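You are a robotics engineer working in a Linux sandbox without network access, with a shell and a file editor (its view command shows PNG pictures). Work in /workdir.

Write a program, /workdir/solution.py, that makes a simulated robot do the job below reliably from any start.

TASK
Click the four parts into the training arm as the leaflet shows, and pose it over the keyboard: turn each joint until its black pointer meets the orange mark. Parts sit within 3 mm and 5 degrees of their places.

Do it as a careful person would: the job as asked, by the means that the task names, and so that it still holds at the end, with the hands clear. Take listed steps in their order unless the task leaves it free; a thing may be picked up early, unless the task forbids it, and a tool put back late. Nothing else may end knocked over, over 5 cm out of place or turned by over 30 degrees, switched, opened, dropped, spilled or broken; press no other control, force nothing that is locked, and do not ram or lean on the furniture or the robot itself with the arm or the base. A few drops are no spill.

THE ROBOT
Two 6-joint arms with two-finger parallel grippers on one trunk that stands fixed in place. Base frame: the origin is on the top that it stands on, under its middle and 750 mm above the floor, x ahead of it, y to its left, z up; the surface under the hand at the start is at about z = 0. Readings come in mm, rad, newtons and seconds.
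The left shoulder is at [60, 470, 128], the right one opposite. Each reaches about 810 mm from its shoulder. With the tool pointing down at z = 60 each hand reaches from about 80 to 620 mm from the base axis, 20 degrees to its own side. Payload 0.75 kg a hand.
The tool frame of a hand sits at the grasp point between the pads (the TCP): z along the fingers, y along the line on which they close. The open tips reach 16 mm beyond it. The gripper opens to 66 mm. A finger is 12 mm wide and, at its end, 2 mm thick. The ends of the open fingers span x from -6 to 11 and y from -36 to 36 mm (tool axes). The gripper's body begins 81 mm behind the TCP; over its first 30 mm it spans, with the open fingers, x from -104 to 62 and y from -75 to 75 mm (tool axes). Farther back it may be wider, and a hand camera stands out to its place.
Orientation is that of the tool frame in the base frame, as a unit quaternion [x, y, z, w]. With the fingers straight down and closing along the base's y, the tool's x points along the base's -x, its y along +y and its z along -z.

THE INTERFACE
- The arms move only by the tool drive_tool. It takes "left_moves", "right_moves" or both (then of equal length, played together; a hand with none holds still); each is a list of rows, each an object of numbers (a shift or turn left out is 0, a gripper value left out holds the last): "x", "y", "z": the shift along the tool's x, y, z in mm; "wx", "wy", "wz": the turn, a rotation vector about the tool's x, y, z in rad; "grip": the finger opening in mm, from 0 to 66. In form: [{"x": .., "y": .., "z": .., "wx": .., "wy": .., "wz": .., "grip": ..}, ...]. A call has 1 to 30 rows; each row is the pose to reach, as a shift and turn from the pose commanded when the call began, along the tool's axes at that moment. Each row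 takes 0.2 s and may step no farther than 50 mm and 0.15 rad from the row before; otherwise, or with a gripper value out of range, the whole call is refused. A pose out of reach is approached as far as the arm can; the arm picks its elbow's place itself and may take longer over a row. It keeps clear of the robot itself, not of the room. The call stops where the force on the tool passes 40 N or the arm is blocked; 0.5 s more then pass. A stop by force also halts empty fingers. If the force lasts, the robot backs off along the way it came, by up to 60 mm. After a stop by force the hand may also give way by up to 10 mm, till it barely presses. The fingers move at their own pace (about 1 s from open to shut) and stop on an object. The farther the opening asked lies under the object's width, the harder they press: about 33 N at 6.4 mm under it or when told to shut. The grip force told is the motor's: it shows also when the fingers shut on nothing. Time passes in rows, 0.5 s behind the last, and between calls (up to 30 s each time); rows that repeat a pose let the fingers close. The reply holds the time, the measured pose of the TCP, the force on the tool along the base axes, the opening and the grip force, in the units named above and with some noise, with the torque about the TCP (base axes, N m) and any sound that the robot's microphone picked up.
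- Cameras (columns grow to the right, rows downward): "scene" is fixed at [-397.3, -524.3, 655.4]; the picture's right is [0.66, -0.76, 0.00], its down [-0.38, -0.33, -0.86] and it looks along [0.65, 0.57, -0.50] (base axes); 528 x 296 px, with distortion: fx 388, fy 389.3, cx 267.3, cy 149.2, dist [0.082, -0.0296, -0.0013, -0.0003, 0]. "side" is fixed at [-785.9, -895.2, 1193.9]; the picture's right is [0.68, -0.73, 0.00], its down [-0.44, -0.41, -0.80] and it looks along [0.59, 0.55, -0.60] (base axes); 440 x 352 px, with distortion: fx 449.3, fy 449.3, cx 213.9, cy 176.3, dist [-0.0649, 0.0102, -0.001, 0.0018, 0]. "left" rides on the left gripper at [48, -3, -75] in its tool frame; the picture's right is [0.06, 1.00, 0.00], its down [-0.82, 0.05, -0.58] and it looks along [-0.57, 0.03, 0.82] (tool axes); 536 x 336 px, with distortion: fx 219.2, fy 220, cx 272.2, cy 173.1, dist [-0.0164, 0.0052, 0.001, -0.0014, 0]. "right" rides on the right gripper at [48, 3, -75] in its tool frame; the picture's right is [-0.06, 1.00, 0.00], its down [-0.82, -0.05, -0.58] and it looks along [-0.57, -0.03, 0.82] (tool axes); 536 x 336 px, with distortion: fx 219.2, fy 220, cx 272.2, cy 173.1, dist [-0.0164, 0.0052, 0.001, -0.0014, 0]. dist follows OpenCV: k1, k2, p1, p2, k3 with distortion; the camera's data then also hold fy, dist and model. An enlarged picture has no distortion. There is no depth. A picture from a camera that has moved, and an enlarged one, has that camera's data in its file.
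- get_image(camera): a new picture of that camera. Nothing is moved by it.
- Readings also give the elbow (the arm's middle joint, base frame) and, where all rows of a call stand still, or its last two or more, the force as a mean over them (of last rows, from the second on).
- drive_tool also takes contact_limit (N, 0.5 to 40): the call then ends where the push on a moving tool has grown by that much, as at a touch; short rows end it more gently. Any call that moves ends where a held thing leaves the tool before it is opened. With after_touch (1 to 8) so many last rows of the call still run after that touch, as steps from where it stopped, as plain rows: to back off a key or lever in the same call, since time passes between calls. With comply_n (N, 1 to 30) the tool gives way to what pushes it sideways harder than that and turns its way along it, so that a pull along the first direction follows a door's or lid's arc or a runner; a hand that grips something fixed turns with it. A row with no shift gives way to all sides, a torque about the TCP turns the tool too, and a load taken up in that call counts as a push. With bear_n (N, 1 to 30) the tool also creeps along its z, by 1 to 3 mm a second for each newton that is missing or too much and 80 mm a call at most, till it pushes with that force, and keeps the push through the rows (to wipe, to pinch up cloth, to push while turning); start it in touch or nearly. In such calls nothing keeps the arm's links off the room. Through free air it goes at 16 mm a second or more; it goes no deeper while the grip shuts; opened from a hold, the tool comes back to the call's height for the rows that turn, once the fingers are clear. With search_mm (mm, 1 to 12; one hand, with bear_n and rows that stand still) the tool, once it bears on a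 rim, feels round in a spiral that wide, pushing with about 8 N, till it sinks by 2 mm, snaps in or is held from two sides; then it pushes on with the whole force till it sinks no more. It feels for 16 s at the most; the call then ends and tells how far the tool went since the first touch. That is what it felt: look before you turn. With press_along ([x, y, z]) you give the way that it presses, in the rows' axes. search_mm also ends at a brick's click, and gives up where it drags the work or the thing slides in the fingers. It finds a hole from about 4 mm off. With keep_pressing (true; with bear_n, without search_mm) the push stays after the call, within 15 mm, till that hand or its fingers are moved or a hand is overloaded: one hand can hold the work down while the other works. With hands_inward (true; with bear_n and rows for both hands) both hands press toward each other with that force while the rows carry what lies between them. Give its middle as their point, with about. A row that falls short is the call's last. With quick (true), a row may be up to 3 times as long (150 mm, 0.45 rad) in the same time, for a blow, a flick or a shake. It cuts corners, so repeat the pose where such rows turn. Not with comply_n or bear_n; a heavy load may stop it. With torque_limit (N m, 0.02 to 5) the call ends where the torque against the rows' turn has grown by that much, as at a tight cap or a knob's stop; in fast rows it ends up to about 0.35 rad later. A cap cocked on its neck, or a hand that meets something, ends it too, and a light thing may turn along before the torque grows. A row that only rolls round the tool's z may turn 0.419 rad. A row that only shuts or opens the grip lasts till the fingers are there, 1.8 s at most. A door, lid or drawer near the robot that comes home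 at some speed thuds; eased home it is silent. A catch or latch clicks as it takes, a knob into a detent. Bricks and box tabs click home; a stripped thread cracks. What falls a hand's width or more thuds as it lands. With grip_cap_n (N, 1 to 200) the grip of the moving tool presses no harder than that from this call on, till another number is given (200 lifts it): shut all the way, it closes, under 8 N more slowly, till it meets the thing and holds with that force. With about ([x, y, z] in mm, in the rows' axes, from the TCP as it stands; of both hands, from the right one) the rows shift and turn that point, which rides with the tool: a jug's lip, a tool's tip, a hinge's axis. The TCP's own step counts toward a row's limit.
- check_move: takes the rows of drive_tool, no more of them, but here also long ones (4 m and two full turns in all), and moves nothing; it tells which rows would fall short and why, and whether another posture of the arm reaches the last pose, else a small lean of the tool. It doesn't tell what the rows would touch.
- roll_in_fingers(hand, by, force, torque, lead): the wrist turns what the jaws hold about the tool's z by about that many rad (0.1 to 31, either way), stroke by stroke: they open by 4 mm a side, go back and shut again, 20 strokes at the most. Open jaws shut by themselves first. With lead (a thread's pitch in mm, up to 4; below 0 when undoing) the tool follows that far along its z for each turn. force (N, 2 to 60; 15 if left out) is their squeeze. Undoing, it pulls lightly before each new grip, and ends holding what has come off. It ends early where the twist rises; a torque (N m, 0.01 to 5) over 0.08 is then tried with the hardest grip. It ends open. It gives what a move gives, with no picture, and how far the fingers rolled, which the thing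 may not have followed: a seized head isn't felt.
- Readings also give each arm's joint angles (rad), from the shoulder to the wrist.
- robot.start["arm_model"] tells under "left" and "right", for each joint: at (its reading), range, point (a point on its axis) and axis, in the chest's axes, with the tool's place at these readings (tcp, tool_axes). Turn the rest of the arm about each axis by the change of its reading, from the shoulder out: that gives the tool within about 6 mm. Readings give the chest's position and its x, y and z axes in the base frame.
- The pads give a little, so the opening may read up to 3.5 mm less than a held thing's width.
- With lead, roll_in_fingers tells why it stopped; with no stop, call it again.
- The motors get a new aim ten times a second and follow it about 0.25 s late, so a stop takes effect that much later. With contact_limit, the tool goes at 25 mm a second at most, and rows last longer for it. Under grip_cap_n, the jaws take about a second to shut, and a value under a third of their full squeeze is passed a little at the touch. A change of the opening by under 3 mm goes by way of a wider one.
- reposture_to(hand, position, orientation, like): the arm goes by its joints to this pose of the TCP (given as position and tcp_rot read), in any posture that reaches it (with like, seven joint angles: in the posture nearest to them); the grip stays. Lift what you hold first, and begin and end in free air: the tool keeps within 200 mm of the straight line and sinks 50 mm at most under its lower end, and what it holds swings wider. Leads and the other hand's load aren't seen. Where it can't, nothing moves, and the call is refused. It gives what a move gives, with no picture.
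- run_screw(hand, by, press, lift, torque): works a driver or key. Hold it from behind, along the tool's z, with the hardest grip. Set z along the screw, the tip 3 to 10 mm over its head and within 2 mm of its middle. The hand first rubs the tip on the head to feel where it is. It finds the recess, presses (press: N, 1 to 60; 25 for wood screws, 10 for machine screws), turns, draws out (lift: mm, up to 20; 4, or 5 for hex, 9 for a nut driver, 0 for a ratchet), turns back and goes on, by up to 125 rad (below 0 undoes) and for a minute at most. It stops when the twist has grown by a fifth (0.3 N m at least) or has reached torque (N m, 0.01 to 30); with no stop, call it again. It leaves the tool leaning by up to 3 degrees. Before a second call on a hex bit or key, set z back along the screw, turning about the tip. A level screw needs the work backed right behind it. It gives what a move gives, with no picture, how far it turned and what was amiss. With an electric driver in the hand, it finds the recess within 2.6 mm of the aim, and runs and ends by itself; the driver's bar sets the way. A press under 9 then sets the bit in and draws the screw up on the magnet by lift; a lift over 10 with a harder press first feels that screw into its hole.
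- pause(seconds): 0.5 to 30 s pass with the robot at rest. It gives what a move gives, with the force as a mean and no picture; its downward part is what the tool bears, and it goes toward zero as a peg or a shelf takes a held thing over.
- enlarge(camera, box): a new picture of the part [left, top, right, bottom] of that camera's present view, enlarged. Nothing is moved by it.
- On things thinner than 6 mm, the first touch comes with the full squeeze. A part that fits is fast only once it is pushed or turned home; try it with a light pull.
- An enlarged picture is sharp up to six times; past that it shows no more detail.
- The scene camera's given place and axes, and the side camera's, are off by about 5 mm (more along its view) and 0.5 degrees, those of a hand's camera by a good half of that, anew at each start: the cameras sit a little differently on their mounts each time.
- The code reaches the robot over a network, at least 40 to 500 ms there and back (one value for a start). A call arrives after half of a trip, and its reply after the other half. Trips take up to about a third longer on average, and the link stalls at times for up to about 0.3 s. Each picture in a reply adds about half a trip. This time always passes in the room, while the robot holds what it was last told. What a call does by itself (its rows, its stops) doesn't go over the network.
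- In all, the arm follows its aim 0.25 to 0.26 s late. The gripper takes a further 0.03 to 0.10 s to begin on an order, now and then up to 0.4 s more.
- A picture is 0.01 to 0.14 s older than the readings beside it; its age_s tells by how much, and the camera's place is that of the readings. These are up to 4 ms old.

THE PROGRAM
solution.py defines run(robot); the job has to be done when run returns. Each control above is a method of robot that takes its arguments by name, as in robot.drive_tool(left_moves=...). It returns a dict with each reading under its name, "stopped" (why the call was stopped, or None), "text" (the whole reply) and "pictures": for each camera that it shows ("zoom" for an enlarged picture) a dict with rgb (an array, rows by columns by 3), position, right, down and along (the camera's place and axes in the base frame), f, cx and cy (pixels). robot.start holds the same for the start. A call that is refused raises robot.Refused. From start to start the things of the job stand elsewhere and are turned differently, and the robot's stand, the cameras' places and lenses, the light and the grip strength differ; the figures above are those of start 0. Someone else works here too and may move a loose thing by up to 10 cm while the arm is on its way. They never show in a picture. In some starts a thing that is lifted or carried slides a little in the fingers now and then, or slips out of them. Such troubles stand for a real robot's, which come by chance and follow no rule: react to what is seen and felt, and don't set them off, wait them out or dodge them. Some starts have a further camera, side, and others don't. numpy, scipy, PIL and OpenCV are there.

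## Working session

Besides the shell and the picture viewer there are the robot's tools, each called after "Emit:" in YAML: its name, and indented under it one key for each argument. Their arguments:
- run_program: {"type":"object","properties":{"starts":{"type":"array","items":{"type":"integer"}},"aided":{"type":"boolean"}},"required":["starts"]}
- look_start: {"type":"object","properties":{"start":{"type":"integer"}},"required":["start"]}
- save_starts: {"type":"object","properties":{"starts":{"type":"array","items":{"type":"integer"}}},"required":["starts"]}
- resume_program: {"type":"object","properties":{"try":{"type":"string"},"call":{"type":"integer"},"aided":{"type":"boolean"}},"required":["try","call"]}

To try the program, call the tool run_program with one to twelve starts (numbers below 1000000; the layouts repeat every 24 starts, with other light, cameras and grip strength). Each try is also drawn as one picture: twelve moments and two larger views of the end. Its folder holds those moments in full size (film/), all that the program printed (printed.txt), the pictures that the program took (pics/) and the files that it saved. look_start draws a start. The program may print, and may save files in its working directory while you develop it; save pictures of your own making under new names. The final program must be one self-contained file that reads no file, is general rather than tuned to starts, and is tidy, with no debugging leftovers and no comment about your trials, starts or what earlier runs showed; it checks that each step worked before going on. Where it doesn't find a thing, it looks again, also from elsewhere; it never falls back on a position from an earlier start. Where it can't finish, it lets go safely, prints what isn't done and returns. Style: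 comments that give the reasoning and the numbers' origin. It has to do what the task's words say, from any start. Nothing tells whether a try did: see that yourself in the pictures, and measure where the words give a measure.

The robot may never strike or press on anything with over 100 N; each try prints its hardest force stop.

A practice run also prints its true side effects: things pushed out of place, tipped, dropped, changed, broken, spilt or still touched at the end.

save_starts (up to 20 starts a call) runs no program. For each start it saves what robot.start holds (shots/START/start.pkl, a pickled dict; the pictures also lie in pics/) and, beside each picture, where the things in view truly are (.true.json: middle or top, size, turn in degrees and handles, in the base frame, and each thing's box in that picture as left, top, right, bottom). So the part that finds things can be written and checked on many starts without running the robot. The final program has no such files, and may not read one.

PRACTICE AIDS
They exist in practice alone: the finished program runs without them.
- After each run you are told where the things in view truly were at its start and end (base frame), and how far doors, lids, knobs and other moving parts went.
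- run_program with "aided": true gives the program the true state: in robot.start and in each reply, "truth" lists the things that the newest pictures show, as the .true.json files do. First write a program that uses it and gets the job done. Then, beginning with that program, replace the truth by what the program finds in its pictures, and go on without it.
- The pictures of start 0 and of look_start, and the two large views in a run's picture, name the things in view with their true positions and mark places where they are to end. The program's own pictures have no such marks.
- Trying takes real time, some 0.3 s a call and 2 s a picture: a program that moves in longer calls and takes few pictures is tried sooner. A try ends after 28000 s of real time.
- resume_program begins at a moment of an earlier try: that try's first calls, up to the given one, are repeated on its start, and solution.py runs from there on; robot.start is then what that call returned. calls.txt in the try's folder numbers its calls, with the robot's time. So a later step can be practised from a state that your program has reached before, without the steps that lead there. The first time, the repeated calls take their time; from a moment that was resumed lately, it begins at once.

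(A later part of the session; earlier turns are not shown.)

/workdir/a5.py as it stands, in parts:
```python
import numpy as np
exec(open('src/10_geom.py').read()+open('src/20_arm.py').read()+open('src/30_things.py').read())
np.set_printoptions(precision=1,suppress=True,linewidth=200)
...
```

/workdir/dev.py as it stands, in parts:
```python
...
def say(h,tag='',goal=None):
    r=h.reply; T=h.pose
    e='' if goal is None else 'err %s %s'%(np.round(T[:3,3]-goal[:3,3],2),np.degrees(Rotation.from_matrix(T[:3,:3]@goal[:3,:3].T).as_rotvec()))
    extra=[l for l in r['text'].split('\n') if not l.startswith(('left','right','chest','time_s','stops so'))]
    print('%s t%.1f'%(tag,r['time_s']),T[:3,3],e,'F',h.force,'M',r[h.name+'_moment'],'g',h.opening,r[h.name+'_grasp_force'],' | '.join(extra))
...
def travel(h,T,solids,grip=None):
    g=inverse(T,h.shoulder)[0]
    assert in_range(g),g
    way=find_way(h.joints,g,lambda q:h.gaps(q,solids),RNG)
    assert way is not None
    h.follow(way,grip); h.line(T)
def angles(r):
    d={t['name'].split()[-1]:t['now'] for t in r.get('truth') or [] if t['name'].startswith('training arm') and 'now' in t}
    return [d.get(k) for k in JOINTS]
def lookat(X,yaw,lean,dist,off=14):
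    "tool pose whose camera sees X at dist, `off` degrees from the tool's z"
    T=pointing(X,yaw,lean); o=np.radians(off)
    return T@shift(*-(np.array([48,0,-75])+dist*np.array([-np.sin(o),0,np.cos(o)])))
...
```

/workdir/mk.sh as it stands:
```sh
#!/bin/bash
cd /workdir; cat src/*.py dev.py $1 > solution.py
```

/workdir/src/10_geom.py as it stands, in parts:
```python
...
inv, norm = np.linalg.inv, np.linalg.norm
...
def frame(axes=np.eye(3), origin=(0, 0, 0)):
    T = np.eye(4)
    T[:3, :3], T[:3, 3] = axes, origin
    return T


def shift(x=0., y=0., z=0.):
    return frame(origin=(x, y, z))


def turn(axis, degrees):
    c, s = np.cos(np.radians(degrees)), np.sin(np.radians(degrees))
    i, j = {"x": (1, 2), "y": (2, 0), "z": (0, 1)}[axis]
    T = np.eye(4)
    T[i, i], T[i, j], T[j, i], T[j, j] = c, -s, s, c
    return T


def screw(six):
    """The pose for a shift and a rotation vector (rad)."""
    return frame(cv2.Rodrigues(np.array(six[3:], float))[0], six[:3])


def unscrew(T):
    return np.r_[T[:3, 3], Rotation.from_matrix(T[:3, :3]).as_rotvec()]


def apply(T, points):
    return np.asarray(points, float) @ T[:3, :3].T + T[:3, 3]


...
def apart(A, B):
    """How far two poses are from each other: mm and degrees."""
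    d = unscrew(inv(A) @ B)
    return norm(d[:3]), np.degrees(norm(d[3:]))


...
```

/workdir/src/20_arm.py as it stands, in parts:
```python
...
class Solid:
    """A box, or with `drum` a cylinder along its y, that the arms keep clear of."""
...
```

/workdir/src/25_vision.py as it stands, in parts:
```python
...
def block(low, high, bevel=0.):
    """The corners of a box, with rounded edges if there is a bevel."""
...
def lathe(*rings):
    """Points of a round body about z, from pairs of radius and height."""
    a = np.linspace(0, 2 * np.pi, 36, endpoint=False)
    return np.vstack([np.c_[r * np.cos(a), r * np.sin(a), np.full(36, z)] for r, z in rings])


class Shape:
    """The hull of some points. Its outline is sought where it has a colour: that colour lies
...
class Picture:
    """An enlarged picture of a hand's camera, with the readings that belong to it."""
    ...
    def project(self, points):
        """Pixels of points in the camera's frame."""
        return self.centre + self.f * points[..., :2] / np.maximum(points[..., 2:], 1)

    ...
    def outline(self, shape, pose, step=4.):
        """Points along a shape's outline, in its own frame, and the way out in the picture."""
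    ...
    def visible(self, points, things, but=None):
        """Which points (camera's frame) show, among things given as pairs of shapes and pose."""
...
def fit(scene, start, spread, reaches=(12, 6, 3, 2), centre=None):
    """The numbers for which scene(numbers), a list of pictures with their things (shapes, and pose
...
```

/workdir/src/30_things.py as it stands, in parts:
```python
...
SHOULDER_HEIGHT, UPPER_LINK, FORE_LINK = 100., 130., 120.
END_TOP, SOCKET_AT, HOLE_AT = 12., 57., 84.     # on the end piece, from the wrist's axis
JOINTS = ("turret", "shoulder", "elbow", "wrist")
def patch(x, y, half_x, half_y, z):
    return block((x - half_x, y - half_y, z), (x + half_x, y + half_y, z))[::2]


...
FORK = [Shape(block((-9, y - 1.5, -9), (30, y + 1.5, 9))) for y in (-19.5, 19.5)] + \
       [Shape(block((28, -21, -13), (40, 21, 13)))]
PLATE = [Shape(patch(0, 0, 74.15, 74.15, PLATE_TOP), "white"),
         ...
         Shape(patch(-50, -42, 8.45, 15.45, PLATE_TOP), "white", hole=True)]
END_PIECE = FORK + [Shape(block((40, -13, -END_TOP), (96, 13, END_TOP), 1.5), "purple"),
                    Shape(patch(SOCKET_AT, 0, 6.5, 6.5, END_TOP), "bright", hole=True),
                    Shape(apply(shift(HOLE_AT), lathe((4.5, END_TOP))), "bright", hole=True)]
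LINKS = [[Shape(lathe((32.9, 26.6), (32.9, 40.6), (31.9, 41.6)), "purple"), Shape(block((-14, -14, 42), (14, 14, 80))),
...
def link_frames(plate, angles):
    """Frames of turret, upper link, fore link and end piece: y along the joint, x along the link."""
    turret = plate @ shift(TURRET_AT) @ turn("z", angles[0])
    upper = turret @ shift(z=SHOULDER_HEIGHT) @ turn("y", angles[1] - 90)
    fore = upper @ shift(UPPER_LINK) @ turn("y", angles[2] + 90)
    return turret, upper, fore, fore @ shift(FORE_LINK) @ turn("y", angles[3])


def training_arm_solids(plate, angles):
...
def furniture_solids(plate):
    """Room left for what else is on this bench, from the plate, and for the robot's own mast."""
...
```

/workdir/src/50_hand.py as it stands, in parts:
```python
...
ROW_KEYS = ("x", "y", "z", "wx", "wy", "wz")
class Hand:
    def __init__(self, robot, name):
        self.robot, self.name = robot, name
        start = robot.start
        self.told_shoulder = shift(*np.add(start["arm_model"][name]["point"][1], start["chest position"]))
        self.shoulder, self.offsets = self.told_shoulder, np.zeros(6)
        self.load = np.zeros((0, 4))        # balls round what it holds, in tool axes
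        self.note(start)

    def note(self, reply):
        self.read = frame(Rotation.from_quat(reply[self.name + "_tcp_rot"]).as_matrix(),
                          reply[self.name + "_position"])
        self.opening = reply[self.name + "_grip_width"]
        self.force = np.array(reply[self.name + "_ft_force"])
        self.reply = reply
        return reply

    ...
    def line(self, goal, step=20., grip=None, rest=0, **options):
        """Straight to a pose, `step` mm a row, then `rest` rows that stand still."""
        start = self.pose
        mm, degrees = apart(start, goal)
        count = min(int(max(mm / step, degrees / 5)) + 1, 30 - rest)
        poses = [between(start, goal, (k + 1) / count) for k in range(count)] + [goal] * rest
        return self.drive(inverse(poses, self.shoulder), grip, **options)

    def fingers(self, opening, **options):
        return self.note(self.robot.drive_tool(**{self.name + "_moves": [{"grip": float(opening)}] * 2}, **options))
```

```bash
cd /workdir && cat vl.py c1.py c2.py b3.py e10.py e11.py e12.py lay.py mont.py
```

```text
"offline helpers for the vision code"
import glob,pickle,sys
from PIL import Image
exec(''.join(open(f).read() for f in sorted(glob.glob('/workdir/src/*.py'))))
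np.set_printoptions(precision=2,suppress=True,linewidth=170)
def ld(f): return pickle.load(open(f,'rb'))
NOM=frame(np.array([[0.06,1,0],[-0.82,0.05,-0.58],[-0.57,0.03,0.82]]).T,(48,-3,-75))
class FH:
    def __init__(s,mount,shoulder=(60,470,128.)): s.offsets=np.zeros(6); s.mount=mount.copy(); s.nominal=mount.copy(); s.shoulder=s.told_shoulder=shift(*shoulder); s.told_mount=mount.copy(); s.pictures=[]
def pic(p,h):
    h.joints=inverse(p['read'],h.told_shoulder)[0]+h.offsets; h.opening=p['opening']
    P=Picture(p,h); P.raw=p['rgb']; P.tag=p.get('tag'); P.truth=p.get('truth'); return P
def dataset(run):
    D=ld('/workdir/runs/%s/data.pkl'%run); s=D['start']
    M=D['mount']; u,_,vt=np.linalg.svd(M[:3,:3]); M[:3,:3]=u@vt
    h=FH(M,np.add(s['arm_model']['left']['point'][1],s['chest position']))
    return D,h,{p['tag']:pic(p,h) for p in D['data']}
def draw(P,things,sc=2,edges=0,crop=None):
    im=cv2.resize(P.raw,None,fx=sc,fy=sc,interpolation=cv2.INTER_CUBIC)
    for shapes,pose in things:
        for s in shapes:
            X,out=P.outline(s,pose)
            if not len(X): continue
            ok=P.visible(apply(pose,X),things,s); px=P.project(apply(pose,X))[ok]; out=out[ok]
            for u in px: cv2.circle(im,tuple(int(k) for k in np.round(((u+.5)*sc-.5)*16)),12,(0,255,255) if s.colour else (0,120,255),-1,cv2.LINE_AA,4)
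            if edges and s.colour and len(px):
                w,c=P.edges(px,out,s.colour,edges)
                for u,cc in zip(px+w[:,None]*out,c):
                    if cc>.3: cv2.circle(im,tuple(int(k) for k in np.round(((u+.5)*sc-.5)*16)),8,(255,0,0),-1,cv2.LINE_AA,4)
    if crop is not None:
        u,v,w,hh=[int(k*sc) for k in crop]; im=np.pad(im,((hh,hh),(w,w),(0,0)))[v+hh//2:v+hh//2+hh,u+w//2:u+w//2+w]
    return im
def sheet(ims,cols,f='/workdir/v/a.png',sc=1):
    h=max(i.shape[0] for i in ims); w=max(i.shape[1] for i in ims)
    W=np.zeros((h*((len(ims)+cols-1)//cols),w*cols,3),np.uint8)
    for k,i in enumerate(ims): W[k//cols*h:k//cols*h+i.shape[0],k%cols*w:k%cols*w+i.shape[1]]=i
    if sc!=1: W=cv2.resize(W,None,fx=sc,fy=sc,interpolation=cv2.INTER_AREA)
    Image.fromarray(W).save(f)
def fitdims(scene,x,spread,reaches=(4,3,2,2,2),verbose=True):
    "like fit, but the shapes may change with the numbers (same count and order of points)"
    x=np.array(x,float); c=x.copy(); spread=np.array(spread,float)
    for reach in reaches:
        found=[]
        for i,(P,things) in enumerate(scene(x)):
            for j,(shapes,pose) in enumerate(things):
                for k,s in enumerate(shapes):
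                    if not s.colour: continue
                    X,out=P.outline(s,pose)
                    if not len(X): continue
                    keep=s.points; n=len(keep)
                    pix=P.project(apply(pose,keep)); a=cv2.convexHull(np.float32(pix),returnPoints=False).ravel(); b=np.roll(a,-1)
                    L=norm(pix[b]-pix[a],axis=1)+1e-9; e=np.cumsum(L); way=np.arange(2,e[-1],4.); kk=np.searchsorted(e,way); back=((e[kk]-way)/L[kk])[:,None]
                    ok=P.visible(apply(pose,X),things,s)
                    if not ok.any(): continue
                    px=P.project(apply(pose,X[ok])); w,cl=P.edges(px,out[ok],s.colour,reach)
                    found.append((i,j,k,a[kk][ok],b[kk][ok],back[ok],out[ok],px+w[:,None]*out[ok],cl))
        def misses(x):
            V=scene(x); r=[]
            for i,j,k,a,b,t,out,edge,cl in found:
                sh,pose=V[i][1][j]; p=sh[k].points
                r.append(((V[i][0].project(apply(pose,t*p[a]+(1-t)*p[b]))-edge)*out).sum(1))
            return np.concatenate(r)
        cl=np.concatenate([f[-1] for f in found]); m=misses(x); scale=max(reach/4,.6)
        J=np.array([misses(x+d)-m for d in np.diag(spread*1e-3)]).T*1e3; st=np.zeros(len(x))
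        for sw in range(6):
            w=cl/(1+((m+J@st)/(scale*(1+4*.4**sw)))**2)/(7*scale**2); H=J.T*w@J+np.eye(len(x))
            st=-np.linalg.solve(H,J.T@(w*m)+(x-c)/spread)
        x=x+st*spread; m=misses(x)
    if verbose: print('share %.2f median %.2f'%(np.mean(cl*(abs(m)<1.5)),np.median(abs(m[cl>.5]))))
    return x,np.sqrt(np.diag(inv(H)))*spread
from vl import *
SP=np.r_[3,.006,.006,[.035]*5,3,3,3,.004,.004,.004,50,50,10,[3]*4]
def setcal(h,x):
    h.shoulder=h.told_shoulder@screw([0,0,x[0],x[1],x[2],0]); h.offsets=np.r_[0,x[3:8]]; h.mount=h.told_mount@screw(x[8:14])
    return shift(*x[14:16])@turn('z',x[16])
def calib(h,pics,x,reaches):
    FG=[finger_shapes(p.opening,'black') for p in pics]
    def scene(x):
        W=setcal(h,x); F=link_frames(W,x[17:]); out=[]
        for P,fg in zip(pics,FG):
            C=inv(P.camera); out.append((P,[(PLATE,C@W),(fg,inv(h.mount))]+[(s,C@f) for s,f in zip(LINKS,F)]))
        return out
    x,sh=fit(scene,x,SP,reaches,np.r_[np.zeros(14),x[14:]]); scene(x); return x,sh,scene
if __name__=='__main__':
  import time
  cal=ld('cal.pkl'); out={}
  for run in cal:
    D,h,P=dataset(run); x0,a=cal[run]
    x=np.r_[0,0,0,x0[1:],a]
    t0=time.time(); x,sh,scene=calib(h,[P[t] for t in 'p0 p1 p2 p3 p4 p5 p6 p7 s0'.split()],x,(20,12,6,3,2,2))
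    print(run,'%.2f %.1fs'%(sh,time.time()-t0),x[0],np.degrees(x[1:8]),x[8:11],np.degrees(x[11:14]),x[14:]); out[run]=x
  pickle.dump(out,open('cal2.pkl','wb'))
from c1 import *
cal=ld('cal2.pkl'); S={}
for run in cal:
    D,h,P=dataset(run); W=setcal(h,cal[run]); S[run]=D,h,P,W
def battery(d):
    a,b,c,r,sx,z0,z1=d
    return [Shape(block((-a,-b,0),(a,b,c),r),'black')]+[Shape(block((-sx,y,z0),(sx,y,z1))[[0,1,2,3]],'yellow') for y in (-b-.1,b+.1)]
def radio(d):
    a,b,c,r,r0,r1,z=d
    return [Shape(block((-a,-b,0),(a,b,c),r),'green'),Shape(lathe((r0,c),(r1,z)),'black')]
def lamp(d):
    a,z0,rc,z1,rd,z2,r3,z3,r4,z4=d
    return [Shape(block((-a,-a,0),(a,a,z0)),'black'),Shape(lathe((rc,z0),(rc,z1)),'black'),Shape(lathe((rd,z1),(rd,z2),(r3,z3),(r4,z4)),'red')]
def stylus(d):
    r,z0,z1,r2,z2=d
    return [Shape(lathe((r,z0),(r,z1),(r2,z2)),'yellow')]
print(battery([25,14,36,1,24,27,34])[1].points)
ims=[]
for name,tag,mk,d0,skip in (('battery pack','bat',battery,[25,14,36,1,24,28,35],14),('radio receiver','rad',radio,[15,8,36,1.2,2.3,1.8,50],0.5),('signal lamp','sig',lamp,[6,10,10,18,9,26,8,29,5,31],21),('stylus','sty',stylus,[7.5,60,84,6,86],.5)):
    V=[]
    for run,(D,h,P,W) in S.items():
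        if run.endswith('t%s'%skip): continue
        t=D['truth'][name]; c=np.array(t['centre'],float); z=round(c[2]-{'bat':18,'rad':25,'sig':16,'sty':43}[tag])
        T=W@shift(-170,-D['y0'])@shift(c[0],c[1],z)@turn('z',t['yaw'])
        V.append((T,[P[k] for k in P if k.startswith(tag)],h))
    n=len(d0)
    def scene(x):
        sh=mk(x[:n]); out=[]; k=n
        for T,ps,h in V:
            T=T@shift(*x[k:k+2])@turn('z',x[k+2]); k+=3
            for p in ps:
                out.append((p,[(sh,inv(p.camera)@shift(*x[k:k+3])@T)])); k+=3
        return out
    sp=np.concatenate([[1]*n]+[[3,3,3]+[.3]*3*len(ps) for _,ps,_ in V])
    x,sd=fitdims(scene,np.r_[d0,np.zeros(len(sp)-n)],sp,(10,6,4,3,2,2))
    print(name,x[:n],sd[:n],'\n',x[n:])
    Z=scene(x)
    for i in (0,1,2,len(Z)-1):
        p,th=Z[i]; u=p.project(apply(th[0][1],[0,0,18 if tag!='sty' else 72])); ims.append(draw(p,th,2,3,(*u,200,200 if tag=='bat' else 170) if tag in('bat','rad') else (*u,200,130)))
sheet(ims,4)
from b2 import *
import time
FD=[2,.35,.35,0.1,.47]; PD=[-50.5,36.2,29.2,51.2,-50.5,-42.6,17.2,31.2]; AD=[24,15,32,42,38,97,14,10]
PL=plate(PD); AS=armshapes(AD)
def spot_plate(P):
    xs,ys=np.arange(-60,460,3.),np.arange(-100,520,3.)
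    G=np.stack(np.meshgrid(xs,ys,26.,indexing='ij'),-1)[:,:,0]
    seen=apply(inv(P.camera),G); px=P.project(seen)
    ok=P.visible(seen.reshape(-1,3),[(fingers(P.opening,FD,None),inv(P.hand.mount))]).reshape(seen.shape[:2])
    w=likeness(P.sample(px),'white'); w=np.float32((ramp(w/np.percentile(w[ok],98),.35,.6)-.4)*ok)
    k=np.stack(np.meshgrid(*[np.arange(-120,121,3.)]*2,0,indexing='ij'),-1)[:,:,0]
    best=(-1e9,)
    for yaw in range(-30,31,3):
        l=apply(turn('z',-yaw),k); d=np.abs(l[...,:2]).max(-1)
        T=np.float32(((d<72)&(np.hypot(l[...,0]-22,l[...,1])>35))*1.-((d>78)&(d<100)))
        s=cv2.filter2D(w,-1,T,borderType=cv2.BORDER_CONSTANT); i,j=np.unravel_index(s.argmax(),s.shape)
        best=max(best,(s.max()/np.abs(T).sum(),xs[i],ys[j],yaw))
    return best
def calib(h,pics,x,a,reaches,withf=True):
    def scene(x):
        h.offsets=x[:6]; h.mount=h.nominal@screw(x[6:12]); W=shift(*x[12:14])@turn('z',x[14])
        F=link_frames(W,a); out=[]
        for P in pics:
            C=inv(P.camera)
            out.append((P,[(PL,C@W),(P.fing,inv(h.mount))]+[(s,C@f) for s,f in zip(AS0,F)]))
        return out
    sp=np.r_[[.03]*6,3,3,3,.006,.006,.006,50,50,10]
    x,sh=fit(scene,x,sp,reaches,np.r_[np.zeros(12),x[12:]]); scene(x)
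    return x,sh,scene
AS0=[[Shape(s.points) for s in b] for b in AS]
if __name__=='__main__':
  res={}
  for run in ('020_start0','020_start9','020_start14','020_start21'):
    D,h,P=dataset(run)
    a0=np.array([90,D['truth']['training arm shoulder']['now'] if 'training arm shoulder' in D['truth'] else 0,45,D['truth']['training arm wrist']['now']])
    for t in ('s0','q0','p0','q3'): print(t,spot_plate(P[t]))
    b=spot_plate(P['q0']); x=np.r_[np.zeros(12),b[1:]]
    for p in P.values(): p.fing=fingers(p.opening,FD,None)
    pics=[]
    for t in ('q0','p0','p5','p2','p4','p1','p3','p6','p7'):
        pics.append(P[t]); t0=time.time()
        x,sh,scene=calib(h,pics,x,a0,(24,16,8,4,2,2))
        print(t,'%.2f %.1fs'%(sh,time.time()-t0),np.degrees(x[:6]),x[6:9],np.degrees(x[9:12]),x[12:])
    res[run]=x,a0
    if run=='020_start9': sheet([draw(p,th,1) for p,th in scene(x)],3)
  pickle.dump(res,open('cal.pkl','wb'))
def vps(X,dist,tilts,azs):
    for tilt in tilts:
        for az in azs:
            for yaw,lean in ((az,14-tilt),(az+180,14+tilt)):
                yield lookat(np.array(X,float),yaw,lean,dist)
def run(robot):
    L,R=Hand(robot,'left'),Hand(robot,'right')
    truth={}
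    for c in ('scene','right','left'):
        for t in robot.get_image(camera=c)['truth']: truth[t['name']]=t
    for t in robot.start['truth']: truth[t['name']]=t
    y0=[t['pivot'][1] for k,t in truth.items() if k in('training arm shoulder','training arm turret')]
    y0=y0[0] if y0 else round(truth['mouse']['centre'][1]+265)
    W=shift(170,y0,0)
    s=truth['stylus']['centre']
    sol=training_arm_solids(W,[90,0,45,-45])+furniture_solids(W)+[Solid('rack',shift(s[0]-100,s[1]),(-125,-45,0),(125,45,20)),Solid('sty',shift(*s[:2]),(-8,-8,0),(8,8,106)),Solid('parts',np.eye(4),(0,-200,0),(450,300,50))]
    data=[]
    def shot(tag,X,z):
        r=snap(robot,'left',tag,X,z,L); p=pickle.load(open(tag+'.pkl','rb')); p['tag']=tag; data.append(p)
        import os; os.remove(tag+'.pkl')
        for t in r['truth']: truth[t['name']]=t
    def go(cands):
        for T in cands:
            q=inverse(T,L.shoulder)
            if in_range(q)[0] and L.gaps(q,sol)[0]>28:
                try: travel(L,T,sol)
                except AssertionError: continue
                return True
        print('no view'); return False
    if R.pose[1,3]>-300: travel(R,pointing((170,-400,300),0),sol)
    for k,(X,az,tilt) in enumerate((((230,290,0),-90,14),((230,130,0),-90,20),((230,-60,0),-90,35),((150,0,0),-120,35),((340,60,0),-45,30),((300,200,0),-10,20))):
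        if go(vps(X,430,(tilt,tilt+10),(az,az+15,az-15))): shot('s%d'%k,np.array(X,float),1.6)
    X=apply(W,[0,0,26])
    for k,(az,tilt,d) in enumerate(((0,25,330),(45,35,300),(135,35,300),(180,30,300),(-135,35,300),(-45,35,300),(20,50,260),(-150,55,260))):
        if go(vps(X,d,(tilt,tilt-10,tilt+10),(az,az+15,az-15))):
            shot('p%d'%k,X,2); shot('q%d'%k,None,1)
    for o in (20,45,66):
        L.fingers(o); shot('f%d'%o,apply(L.pose,[0,0,10]),1.7)
    for name in ('battery pack','radio receiver','signal lamp','stylus'):
        if name not in truth: print('no',name); continue
        X=np.array(truth[name]['centre'],float)
        if name=='stylus': X[2]=80
        az0=np.degrees(np.arctan2(X[1]-470,X[0]-60))
        for k,(azs,tilts) in enumerate((((-40,-60,-20,-90),(35,25,45)),((40,60,20,90),(50,40,30)))):
            if go(vps(X,190,tilts,az0+np.array(azs))): shot(name[:3]+str(k),X,3)
    pickle.dump(dict(data=data,truth=truth,y0=y0,mount=CAMS['left'][1],start={k:v for k,v in robot.start.items()}),open('data.pkl','wb'))
    print('\n'*3000)
def run(robot):
    L=Hand(robot,'left')
    L.offsets=np.radians([0.38,0.06,0.65,-0.46,0.5,-0.41])
    W=shift(170-.18,210+1.84,0)
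    other=furniture_solids(W)+[Solid('rack',shift(207,50),(-125,-35,0),(125,35,20)),Solid('sty',shift(307,53),(-8,-8,0),(8,8,106))]
    a=np.array([15,59.6,-44.9,-45.])
    pitch=lambda a,link:[0,a[1],a[1]+a[2],a[1]+a[2]+a[3]][link]
    for j,goal,link,at,lean,flip,follow in ((3,-15,3,75,-30,1,1),):
        A=a.copy()
        def grip(a):
            F=link_frames(W,a)
            return frame(F[0][:3,:3],apply(F[link],[at,0,0]))@turn('y',180+lean+follow*(pitch(a,link)-pitch(A,link)))@turn('z',180*flip)
        sol=training_arm_solids(W,a)+other
        travel(L,grip(a)@shift(z=-50),sol,grip=50)
        snap(robot,'left','g%d%d'%(j,goal),None,1.5,L)
        L.line(grip(a)); L.line(grip(a)); L.fingers(0); say(L,'gripped',grip(a))
        print(angles(robot.get_image(camera='scene')))
        n=int(abs(goal-a[j])/5+.5); prev=grip(a); T0=L.pose
        for k in range(n+3):
            b=A.copy(); b[j]=A[j]+np.sign(goal-A[j])*5*(k+1)
            T=grip(b)
            r=L.note(robot.drive_tool(left_moves=[dict(zip(ROW_KEYS,map(float,unscrew(inv(prev)@T))))]*2)); prev=T
            t=angles(r); say(L,'%.0f %s turned %.1f'%(b[j],t,apart(T0,L.pose)[1]),T)
            if apart(T0,L.pose)[1]>28: break
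        print(angles(robot.get_image(camera='side')),angles(robot.get_image(camera='scene')))
        L.fingers(50); say(L,'open %s'%angles(L.reply))
        L.line(L.pose@shift(z=-50)); say(L,'away %s'%angles(L.reply))
    snap(robot,'left','top',None,2,L)
    snap(robot,'scene','end',apply(W,[200,50,130]),3)
    print('\n'*3000)
def run(robot):
    L=Hand(robot,'left')
    W=shift(170,210,0)
    sol=training_arm_solids(W,[15,60,-44,-45])+furniture_solids(W)
    travel(L,pointing((440,380,200),215,0),sol,grip=18)
    def series(name,rows,n=16,**o):
        P=[];Q=[];F=[]
        for k in range(n):
            r=L.note(robot.drive_tool(left_moves=rows(k),**o)); P.append(r['left_position']); Q.append(r['left_joint angles']); F.append(r['left_ft_force'])
        P=np.array(P); Q=np.array(Q)[:,[0,1,3,4,5,6]]*1e3
        print(name); print((P-P[0]).T); print(np.round(Q-Q[0]).T.astype(int)); print('Fz',np.array(F)[:,2])
    series('roll',lambda k:[{'wz':.01}])
    series('alt .1',lambda k:[{'z':.1*(-1)**k}])
    series('alt .5',lambda k:[{'z':.5*(-1)**k}])
    series('there and back 1',lambda k:[{'z':1},{}])
    series('alt 5',lambda k:[{'z':5*(-1)**k}])
    series('z .1',lambda k:[{'z':.1}],30)
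    series('tilt',lambda k:[{'wy':.002}],24,about=[0,0,-200])
    print('\n'*3000)
import json,glob,pickle,numpy as np
for n in sorted(map(int,[p.split('/')[-1] for p in glob.glob('shots/*')])):
    T={}
    for f in glob.glob('shots/%d/pics/*.true.json'%n):
        for t in json.load(open(f))['things']: T[t['name']]=t
    s=pickle.load(open('shots/%d/start.pkl'%n,'rb'))
    y0=[t['pivot'][1] for k,t in T.items() if k in('training arm shoulder','training arm turret')]
    y0=y0[0] if y0 else round(T['mouse']['centre'][1]+265)
    o='%2d y0=%3d '%(n,y0)
    for k in ('battery pack','radio receiver','signal lamp','stylus'):
        t=T.get(k); o+=' %s '%k[:3]+('(%4d,%4d) z%2d a%4d t%2d'%(t['centre'][0],t['centre'][1],t['foot_top_z'][0],t['yaw'],t['tilt']) if t else '?'.ljust(26))
    print(o,'L',np.int32(s['left_position']),'R',np.int32(s['right_position']),[T[k]['now'] for k in T if k.startswith('training arm') and 'now' in T[k]])
import sys,glob
from PIL import Image, ImageDraw
# usage: mont.py out cols scale files...
out,cols,sc=sys.argv[1],int(sys.argv[2]),float(sys.argv[3])
fs=sys.argv[4:]
ims=[Image.open(f).convert('RGB') for f in fs]
w=int(max(i.width for i in ims)*sc);h=int(max(i.height for i in ims)*sc)
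W=Image.new('RGB',(w*cols,h*((len(ims)+cols-1)//cols)))
for k,(im,f) in enumerate(zip(ims,fs)):
    im=im.resize((int(im.width*sc),int(im.height*sc)),Image.LANCZOS)
    ImageDraw.Draw(im).text((2,2),f.split('/')[-1][:-4],fill=(0,255,0))
    W.paste(im,((k%cols)*w,(k//cols)*h))
W.save(out)
```

View /workdir/start0/pics/000_scene.png

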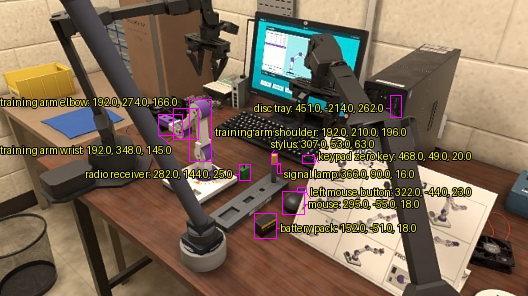

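```bash
cd /workdir && python3 lay.py; ls runs shots; ls runs/020_start0 | head -80
```

```text
 0 y0=210  bat ( 152, -51) z 0 a  -7 t 0 rad ( 282, 144) z 0 a 177 t 0 sig ( 366,  90) z 0 a  40 t 0 sty ( 307,  53) z20 a   2 t 0 L [320 319 270] R [350 -41 215] [45.0, -45.0, 0.0]
 1 y0=260  bat (  85,  19) z 0 a  80 t 0 rad ( 311, 175) z 0 a 167 t 0 sig ( 261, 154) z 0 a-104 t 0 sty ( 306,  90) z20 a   1 t 0 L [269 378 322] R [ 394 -471  202] [45.0, 2.5, -36.9]
 2 y0=210  bat ( 109, -31) z 0 a 110 t 0 rad ( 359, 228) z 0 a -42 t 0 sig ( 347, 166) z 0 a  80 t 0 sty ( 330,  55) z20 a   0 t 0 L [273 369 326] R [286 -15 216] [-45.0, 45.0, 0.0]
 3 y0=160  bat ( 154,  -9) z 7 a   2 t 0 rad ( 321, 142) z 0 a  67 t 0 sig ( 203,-105) z 0 a-101 t 0 sty ( 336,  -2) z20 a   2 t 0 L [283 212 311] R [347 -55 215] [0.0, 45.0, -45.0]
 5 y0=210  bat ( 158,  72) z 7 a  -5 t 0 rad ( 198, -23) z 0 a 128 t 0 sig ( 389, -41) z 0 a 128 t 0 sty ( 340,  57) z20 a  -5 t 0 L [389 288 247] R [344 -77 216] [45.0, 0.0, -45.0]
 6 y0=210  bat ( 114, -48) z 0 a -50 t 0 rad ( 386,  34) z 0 a-119 t 0 sig ( 335, 118) z 0 a-100 t 0 sty ( 320,  43) z20 a  -1 t 0 L [335 299 275] R [347 -67 215] [45.0, 0.0, -45.0]
 7 y0=260  bat (  92,  23) z 0 a -26 t 0 rad ( 348, 179) z 0 a -24 t 0 sig ( 385,  72) z 0 a -36 t 0 sty ( 330, 105) z20 a   0 t 0 L [372 370 260] R [ 395 -471  253] [45.0, 2.5, -38.4]
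 8 y0=160  bat ( 119, -82) z 0 a-171 t 0 rad ( 378, 101) z 0 a-152 t 0 sig ( 283,  99) z 0 a 115 t 0 sty ( 305,  28) z20 a   2 t 0 L [327 261 265] R [285 -33 238] [45.0, 0.0, -45.0, 90.0]
 9 y0=260  bat (  57, 116) z 0 a -76 t 0 rad ( 293, 245) z 0 a-126 t 0 sig ( 350, 245) z 0 a  -1 t 0 sty ( 334, 122) z20 a  -2 t 0 L [360 390 312] R [ 394 -472  201] [45.0, 2.5, -39.2]
10 y0=210  bat (  67, -70) z 0 a 112 t 0 rad ( 303, 183) z 0 a  33 t 0 sig ( 383,  19) z 0 a 159 t 0 sty ( 297,  51) z20 a   4 t 0 L [311 280 338] R [347 -67 215] [0.0, 45.0, -45.0]
11 y0=210  bat ( 145,  52) z 7 a   2 t 0 rad ( 204, -57) z 0 a 159 t 0 sig ( 288, 222) z 0 a  69 t 0 sty ( 327,  58) z20 a   2 t 0 L [322 365 291] R [304 -27 243] [-45.0, 45.0, 0.0]
12 y0=210  bat ( 112, -49) z 0 a -81 t 0 rad ( 388,  10) z 0 a  36 t 0 sig ( 371, 241) z 0 a -49 t 0 sty ( 330,  55) z20 a   0 t 0 L [316 310 324] R [351 -33 215] [45.0, 0.0, -45.0]
14 y0=210  bat ( 107, -43) z 0 a  -4 t90 rad ( 318, 191) z 0 a  45 t 0 sig ( 389,  38) z 0 a-140 t 0 sty ( 320,  37) z20 a   0 t 0 L [313 277 281] R [350 -39 215] [0.0, 45.0, -45.0]
15 y0=160  bat ( 113,-106) z 0 a  -2 t 0 rad ( 205,  52) z 0 a 166 t 0 sig ( 373, 150) z 0 a 106 t 0 sty ( 344,  -1) z20 a  -1 t 0 L [331 256 280] R [338 -97 216] [45.0, 0.0, -45.0]
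16 y0=210  bat ( 110, -82) z 0 a  80 t 0 rad ( 390, 144) z 0 a 119 t 0 sig ( 347,  11) z 0 a  63 t 0 sty ( 318,  68) z20 a   0 t 0 L [290 202 309] R [351 -52 216] [0.0, 45.0, -45.0]
17 y0=210  bat (  41,  96) z 0 a  20 t 0 rad ( 331, 199) z 0 a  22 t 0 sig ( 354, 132) z 0 a 154 t 0 sty ( 330,  55) z20 a   0 t 0 L [272 317 325] R [ 394 -471  202] [45.0, 0.0, -45.0]
18 y0=210  bat ( 193, -55) z 0 a -13 t 0 rad ( 304, 138) z 0 a-110 t 0 sig ( 375, 115) z 0 a-177 t 0 sty ( 296,  51) z20 a   2 t 0 L [310 280 337] R [286 -13 215] [0.0, 45.0, -45.0]
19 y0=210  bat (  99, -36) z 0 a -34 t 0 rad ( 295, 136) z 0 a 123 t 0 sig ( 340, 147) z 0 a 169 t 0 sty ( 315,  57) z20 a  -1 t 0 L [376 438 243] R [286 -13 215] [-45.0, 0.0]
20 y0=160  bat ( 177,  22) z 7 a  -2 t 0 rad ( 300, 123) z 0 a   7 t 0 sig ( 206,-100) z 0 a  55 t 0 sty ( 359,  15) z20 a  -2 t 0 L [339 245 260] R [ 333 -110  216] [45.0, 0.0, -45.0]
21 y0=210  bat ( 195, -35) z 0 a -91 t 0 rad ( 222,  52) z 7 a  12 t 0 sig ( 272,   4) z-4 a   5 t91 sty ( 328,  74) z20 a  12 t 0 L [318 271 303] R [350 -40 215] [0.0, 45.0, -45.0]
22 y0=260  bat ( 146,  -7) z 0 a-103 t 0 rad ( 288, 229) z 0 a   5 t 0 sig ( 270,  60) z 0 a  17 t 0 sty ( 330, 105) z20 a   0 t 0 L [290 444 276] R [ 396 -470  268] [-37.5, 45.0, 2.5]
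23 y0=160  bat ( 146,  -7) z 7 a  -2 t 0 rad ( 274, 111) z 0 a  95 t 0 sig ( 387, 116) z 0 a-177 t 0 sty ( 328, -12) z20 a  -2 t 0 L [356 298 257] R [352 -31 215] [-45.0, 45.0, 0.0]
28 y0=210  bat ( 191, -65) z 0 a-166 t 0 rad ( 386, 176) z 0 a-140 t 0 sig ( 279, 171) z 0 a -91 t 0 sty ( 326,  38) z20 a  -4 t 0 L [270 229 331] R [350 -37 215] [0.0, 45.0, -45.0]
runs:
002_start1
004_start1
005_start0
006_start0
007_start0
008_start12
008_start16
008_start22
008_start3
009_start0
010_start0
011_start0
012_start0
013_start0
014_start0
015_start0
016_start0
017_start0
018_start0
019_start0
020_start0
020_start14
020_start21
020_start9
021_start0
022_start0
023_start0
024_start0
025_start0
026_start0

shots:
0
1
10
11
12
14
15
16
17
18
19
2
20
21
22
23
28
3
5
6
7
8
9
bat0.png
bat1.png
calls.txt
data.pkl
f20.png
f45.png
f66.png
film
film.png
p0.png
p1.png
p2.png
p3.png
p4.png
p5.png
p6.png
p7.png
pics
printed.txt
q0.png
q1.png
q2.png
q3.png
q4.png
q5.png
q6.png
q7.png
rad0.png
rad1.png
s0.png
s1.png
s2.png
s3.png
s4.png
s5.png
sig0.png
sig1.png
solution.py
sty0.png
sty1.png
```

```bash
cd /workdir && cat c3.py e9.py && python3 - <<'E'
import pickle,numpy as np
np.set_printoptions(precision=3,suppress=True,linewidth=170)
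print(pickle.load(open('cal2.pkl','rb')))
E
ls runs/019_start0 runs/021_start0
```

```text
from c1 import *
cal=ld('cal2.pkl'); V=[]
for run in cal:
    D,h,P=dataset(run); W=setcal(h,cal[run])
    for t in ('s0','s5'): V.append((P[t],W,cal[run][17:]))
    if run=='020_start0':
        for f,a in (('021_start0/g3-15',[15,59.6,-44.9,-45]),('021_start0/top',[15,59.6,-44,-21.5]),('016_start0/g3-15',[15,59.6,-44.9,-45]),('016_start0/g20',[15,0,45,-45]),('016_start0/g2-45',[15,59.6,0,-45])):
            V.append((pic(ld('runs/%s.pkl'%f),h),W,np.array(a,float)))
def endp(d):
    e0,e1,ew,e2,e3,sx,sa,hx,hr,b=d
    return FORK+[Shape(block((e0,-ew,e2),(e1,ew,e3),b),'purple'),Shape(patch(sx,0,sa,sa,e3),'bright',True),Shape(apply(shift(hx),lathe((hr,e3))),'bright',True)]
n=10; cache={}
def scene(x):
    k=x[:n].tobytes()
    if k not in cache: cache[k]=endp(x[:n])
    out=[]
    for i,(p,W,a) in enumerate(V):
        y=x[n+7*i:n+7*i+7]; F=link_frames(shift(*y[:3])@W,a+y[3:]); C=inv(p.camera)
        out.append((p,[(finger_shapes(p.opening),inv(p.hand.mount))]+[(s,C@f) for s,f in zip(LINKS[:3]+[cache[k]],F)]))
    return out
x,sd=fitdims(scene,np.r_[40,96,13,-12,12,57,6.5,84,4.5,1.5,np.zeros(7*len(V))],np.r_[[2]*9,.5,[.4,.4,.4,.5,.4,.4,.4]*len(V)],(12,8,5,3,2,2))
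print(x[:n],sd[:n]); print(x[n:].reshape(-1,7))
Z=scene(x); ims=[]
for i in (0,1,2,3,4,5,6,7):
    p,th=Z[i]; u=p.project(apply(th[-1][1],[60,0,0])); ims.append(draw(p,th,2,3,(*u,200,250)))
sheet(ims,4)
def run(robot):
    L,R=Hand(robot,'left'),Hand(robot,'right')
    L.offsets=np.radians([0.38,0.06,0.65,-0.46,0.5,-0.41])
    W=shift(170-.18,210+1.84,0)
    sol=training_arm_solids(W,[90,0,45,-45])+furniture_solids(W)+[Solid('rack',shift(207,50),(-125,-35,0),(125,35,20)),Solid('sty',shift(307,53),(-8,-8,0),(8,8,106))]
    park=pointing((170,-400,300),0)
    travel(R,park,sol)
    X=np.array([230,40,200.])
    for name,P,z,yaw,lean in (('lamp',(366+2,90+1.8),20,40,0),('sty',(307+2,53+1.8),95,40,0)):
        G=pointing(P+(z,),yaw,lean)@shift(0,0,-8)
        travel(L,shift(z=50)@G,sol,grip=45)
        snap(robot,'left',name+'_a',np.array(P+(z,)),3,L)
        goto(L,G); say(L,'down',G); snap(robot,'left',name+'_b',np.array(P+(z,)),2,L)
        L.fingers(0); say(L,'shut'); snap(robot,'left',name+'_c',np.array(P+(z,)),2,L)
        L.line(shift(z=100)@G,step=10); say(L,'up')
        for k,yw in enumerate((90,180)):
            travel(L,pointing(X,yw),sol)
            tr(snap(robot,'left',name+'_h%d'%k,apply(L.pose,[0,0,15 if name=='lamp' else 30]),3,L),'lamp','stylus')
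            if k==0: 
                T=lookat(X-[0,0,15 if name=='lamp' else 45],90,-65,170); travel(R,T,sol)
            snap(robot,'right',name+'_r%d'%k,X-[0,0,15 if name=='lamp' else 45],4 if name=='lamp' else 2,R)
            if name=='sty':
                snap(robot,'right',name+'_t%d'%k,X-[0,0,75],5,R)
        travel(R,park,sol)
        travel(L,shift(z=100)@G,sol)
        if name=='lamp':
            goto(L,G); L.fingers(45); L.line(shift(z=60)@G)
    print('\n'*3000)
{'020_start0': array([ -0.533,  -0.001,  -0.011,   0.005,   0.01 ,  -0.014,   0.005,  -0.008,   3.554,  -1.294,  -1.499,   0.004,   0.001,   0.   , 165.197, 209.602,  -0.257,  90.008,
        -0.211,  44.919, -44.393]), '020_start9': array([  0.072,   0.003,   0.004,  -0.001,  -0.003,   0.038,   0.012,  -0.037,   0.263,   3.772,   4.482,   0.006,   0.002,  -0.007, 170.937, 263.086,   0.613,  90.342,
         2.101,  44.839, -39.212]), '020_start14': array([ -1.489,   0.004,   0.003,  -0.005,  -0.002,   0.061,   0.004,   0.026,   0.678,  -0.379,  -4.874,   0.003,   0.001,  -0.003, 175.213, 215.459,   1.043,  90.423,
        -0.199,  45.041, -43.602]), '020_start21': array([ -0.544,  -0.002,   0.007,  -0.004,  -0.001,  -0.001,  -0.046,   0.068,  -0.941,   0.89 ,   1.887,   0.004,  -0.001,  -0.002, 180.251, 209.847,   0.045,  90.157,
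        -0.185,  44.893, -44.976])}
runs/019_start0:
calls.txt
film
film.png
lamp_a.pkl
lamp_a.png
lamp_b.pkl
lamp_b.png
lamp_c.pkl
lamp_c.png
lamp_h0.pkl
lamp_h0.png
lamp_h1.pkl
lamp_h1.png
lamp_r0.pkl
lamp_r0.png
lamp_r1.pkl
lamp_r1.png
pics
printed.txt
solution.py
sty_a.pkl
sty_a.png
sty_b.pkl
sty_b.png
sty_c.pkl
sty_c.png
sty_h0.pkl
sty_h0.png
sty_h1.pkl
sty_h1.png
sty_r0.pkl
sty_r0.png
sty_r1.pkl
sty_r1.png
sty_t0.pkl
sty_t0.png
sty_t1.pkl
sty_t1.png

runs/021_start0:
calls.txt
end.pkl
end.png
film
film.png
g3-15.pkl
g3-15.png
pics
printed.txt
solution.py
top.pkl
top.png
```

```bash
cd /workdir && python3 mont.py v/a.png 3 0.8 runs/019_start0/{lamp_a,lamp_c,lamp_h0,lamp_r0,lamp_r1,sty_c,sty_h0,sty_r0,sty_t0}.png
```

```text
(no output)
```

View /workdir/v/a.png

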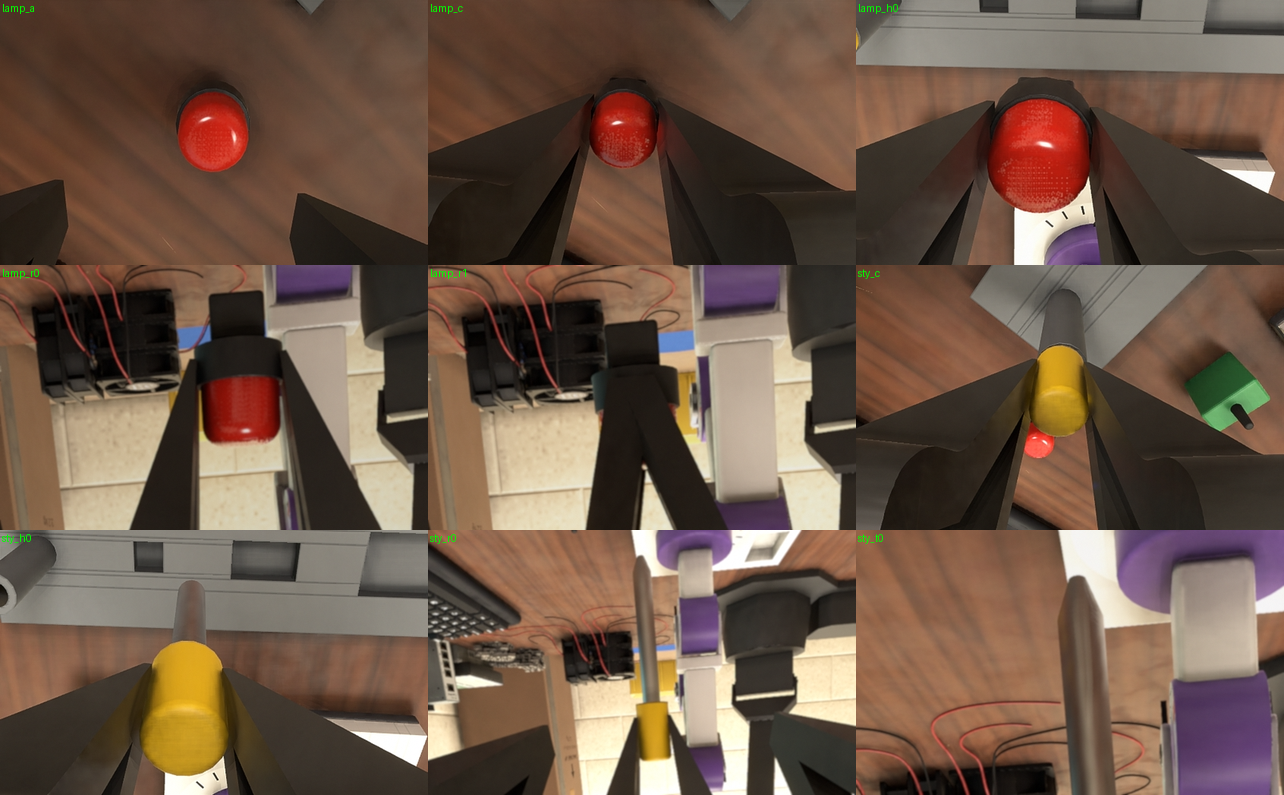

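```bash
cd /workdir && python3 - <<'E'
import re
s=open('src/30_things.py').read()
s=s.replace("END_TOP, SOCKET_AT, HOLE_AT = 12., 57., 84.","END_TOP, SOCKET_AT, HOLE_AT = 10.5, 54., 82.")
s=s.replace("[Shape(block((28, -21, -13), (40, 21, 13)))]","[Shape(block((29, -20.5, -12), (37, 20.5, 12)))]")
s=s.replace('''END_PIECE = FORK + [Shape(block((40, -13, -END_TOP), (96, 13, END_TOP), 1.5), "purple"),
                    Shape(patch(SOCKET_AT, 0, 6.5, 6.5, END_TOP), "bright", hole=True),
                    Shape(apply(shift(HOLE_AT), lathe((4.5, END_TOP))), "bright", hole=True)]''',
'''END_PIECE = FORK + [Shape([p + (x, y, 0) for x in (42.5, 93) for y in (-11, 11)
                           for p in lathe((3, -END_TOP), (3, END_TOP))[::3]], "purple"),
                    Shape(patch(SOCKET_AT, 0, 6.45, 6.45, END_TOP), "bright", hole=True),
                    Shape(apply(shift(HOLE_AT), lathe((4.45, END_TOP))), "bright", hole=True)]''')
open('src/30_things.py','w').write(s)
s=open('src/50_hand.py').read()
s=s.replace('''        self.note(start)
''','''        self.note(start)
        self.lens = robot.get_image(camera=name)["pictures"][name]
        axes = Rotation.from_matrix(np.c_[self.lens["right"], self.lens["down"], self.lens["along"]])
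        self.mount = self.told_mount = inv(self.read) @ frame(axes.as_matrix(), self.lens["position"])
''')
s+='''
    def picture(self, point, zoom):
        """An enlarged picture round a point."""
        seen = apply(inv(self.pose @ self.mount), point)
        size = np.array(self.lens["rgb"].shape[1::-1])
        half = size / zoom / 2
        middle = [self.lens["cx"], self.lens["cy"]] + self.lens["f"] * seen[:2] / max(seen[2], 1)
        middle = np.clip(middle, half, size - half)
        reply = self.robot.enlarge(camera=self.name, box=[float(v) for v in np.r_[middle - half, middle + half]])
        return Picture(reply["pictures"]["zoom"], self)
'''
open('src/50_hand.py','w').write(s)
E
cat > src/35_parts.py <<'E'


BATTERY = [Shape(block((-24.8, -13.7, 0), (24.8, 13.7, 36.3), 1.6), "black")] + \
          [Shape(block((-24, y, 27.8), (24, y, 35.5))[:4], "yellow") for y in (-13.8, 13.8)]
RADIO = [Shape(block((-15, -7.9, 0), (15, 7.9, 34.5), 1.5), "green"), Shape(lathe((2.7, 34.5), (1.9, 50)), "black")]
LAMP = [Shape(block((-5.9, -5.9, 0), (5.9, 5.9, 10), .6), "black"), Shape(lathe((9.8, 10), (9.8, 18.4)), "black"),
        Shape(lathe((8.9, 18.4), (8.9, 26.5), (8.5, 29.2), (5, 31)), "red")]
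STYLUS = [Shape(lathe((1.6, 0), (3.9, 9), (3.9, 60.7))), Shape(lathe((7.54, 60.7), (7.54, 84.6), (7, 85.8)), "yellow")]
E
cat >> dev.py <<'E'
def draw(P,things,sc=2,edges=0):
    im=cv2.resize(np.uint8(P.rgb),None,fx=sc,fy=sc,interpolation=cv2.INTER_CUBIC)
    for shapes,pose in things:
        for s in shapes:
            X,out=P.outline(s,pose)
            if not len(X): continue
            ok=P.visible(apply(pose,X),things,s); px=P.project(apply(pose,X))[ok]; out=out[ok]
            for u in px: cv2.circle(im,tuple(int(k) for k in np.round(((u+.5)*sc-.5)*16)),12,(0,255,255) if s.colour else (0,120,255),-1,cv2.LINE_AA,4)
    return im
def save(name,P,things,sc=2): Image.fromarray(draw(P,things,sc)).save(name+'.png')
CAL0=[-0.533,-0.001,-0.011,0.005,0.01,-0.014,0.005,-0.008,3.554,-1.294,-1.499,0.004,0.001,0.,165.197,209.602,-0.257]
def setcal(h,x):
    h.shoulder=h.told_shoulder@screw([0,0,x[0],x[1],x[2],0]); h.offsets=np.r_[0,x[3:8]]; h.mount=h.told_mount@screw(x[8:14])
    return shift(*x[14:16])@turn('z',x[16])
E
python3 - <<'E'
import pickle,numpy as np
x=pickle.load(open('/workdir/cal2.pkl','rb'))['020_start0']
s=open('/workdir/dev.py').read()
import re
s=re.sub(r'CAL0=\[.*\]','CAL0='+str([round(float(v),5) for v in x[:17]]),s)
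open('/workdir/dev.py','w').write(s)
E
cat > e13.py <<'E'
def run(robot):
    L=Hand(robot,'left'); W=setcal(L,CAL0)
    base=W@shift(-170,-210)
    other=furniture_solids(W)+[Solid('rack',base@shift(207,50),(-125,-35,0),(125,35,20)),Solid('sty',base@shift(307,53),(-8,-8,0),(8,8,106))]
    a=np.array([15,59.6,-44.9,-45.])
    pitch=lambda a,link:[0,a[1],a[1]+a[2],a[1]+a[2]+a[3]][link]
    for j,goal,link,at,lean,flip,follow in ((3,-15,3,75,-30,1,1),):
        A=a.copy()
        def grip(a):
            F=link_frames(W,a)
            return frame(F[0][:3,:3],apply(F[link],[at,0,0]))@turn('y',180+lean+follow*(pitch(a,link)-pitch(A,link)))@turn('z',180*flip)
        sol=training_arm_solids(W,a)+other
        travel(L,grip(a)@shift(z=-50),sol,grip=50)
        L.line(grip(a)); L.line(grip(a)); L.fingers(0); say(L,'gripped',grip(a))
        prev=grip(a); T0=L.pose
        for k in range(30):
            b=A.copy(); b[j]=A[j]+(5*(k+1) if k<6 else 30+1.5*(k-5))
            T=grip(b)
            r=L.note(robot.drive_tool(left_moves=[dict(zip(ROW_KEYS,map(float,unscrew(inv(prev)@T))))]*2)); prev=T
            t=angles(robot.get_image(camera='scene')) if k>4 else [0,0,0,-45]
            say(L,'%.1f %s turned %.1f'%(b[j],t,apart(T0,L.pose)[1]),T)
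            if t[3]>-15.3: break
        L.fingers(50); L.line(L.pose@shift(z=-60)); print(angles(robot.get_image(camera='scene')))
    a=[15,59.6,-44.5,-15]
    sol=training_arm_solids(W,a)+other
    P=base@shift(366,90)@turn('z',40)
    pics=[]
    for yaw,lean in ((0,-20),(-60,-30)):
        T=lookat(apply(P,[0,0,15]),yaw,lean,170); travel(L,T,sol,grip=45); pics.append(L.picture(apply(P,[0,0,15]),3.5))
    def scene(x): return [(p,[(LAMP,inv(p.camera)@shift(*x[:3])@P@turn('z',x[3]))]) for p in pics]
    x,sh=fit(scene,np.zeros(4),[5,5,1,10],(16,8,4,2,2)); print('lamp',x,sh)
    for k,(p,th) in enumerate(scene(x)): save('lamp%d'%k,p,th,1)
    P=shift(*x[:3])@P@turn('z',x[3]); print(np.round(P,3).tolist())
    print('\n'*3000)
E
./mk.sh e13.py
```

```text
(no output)
```

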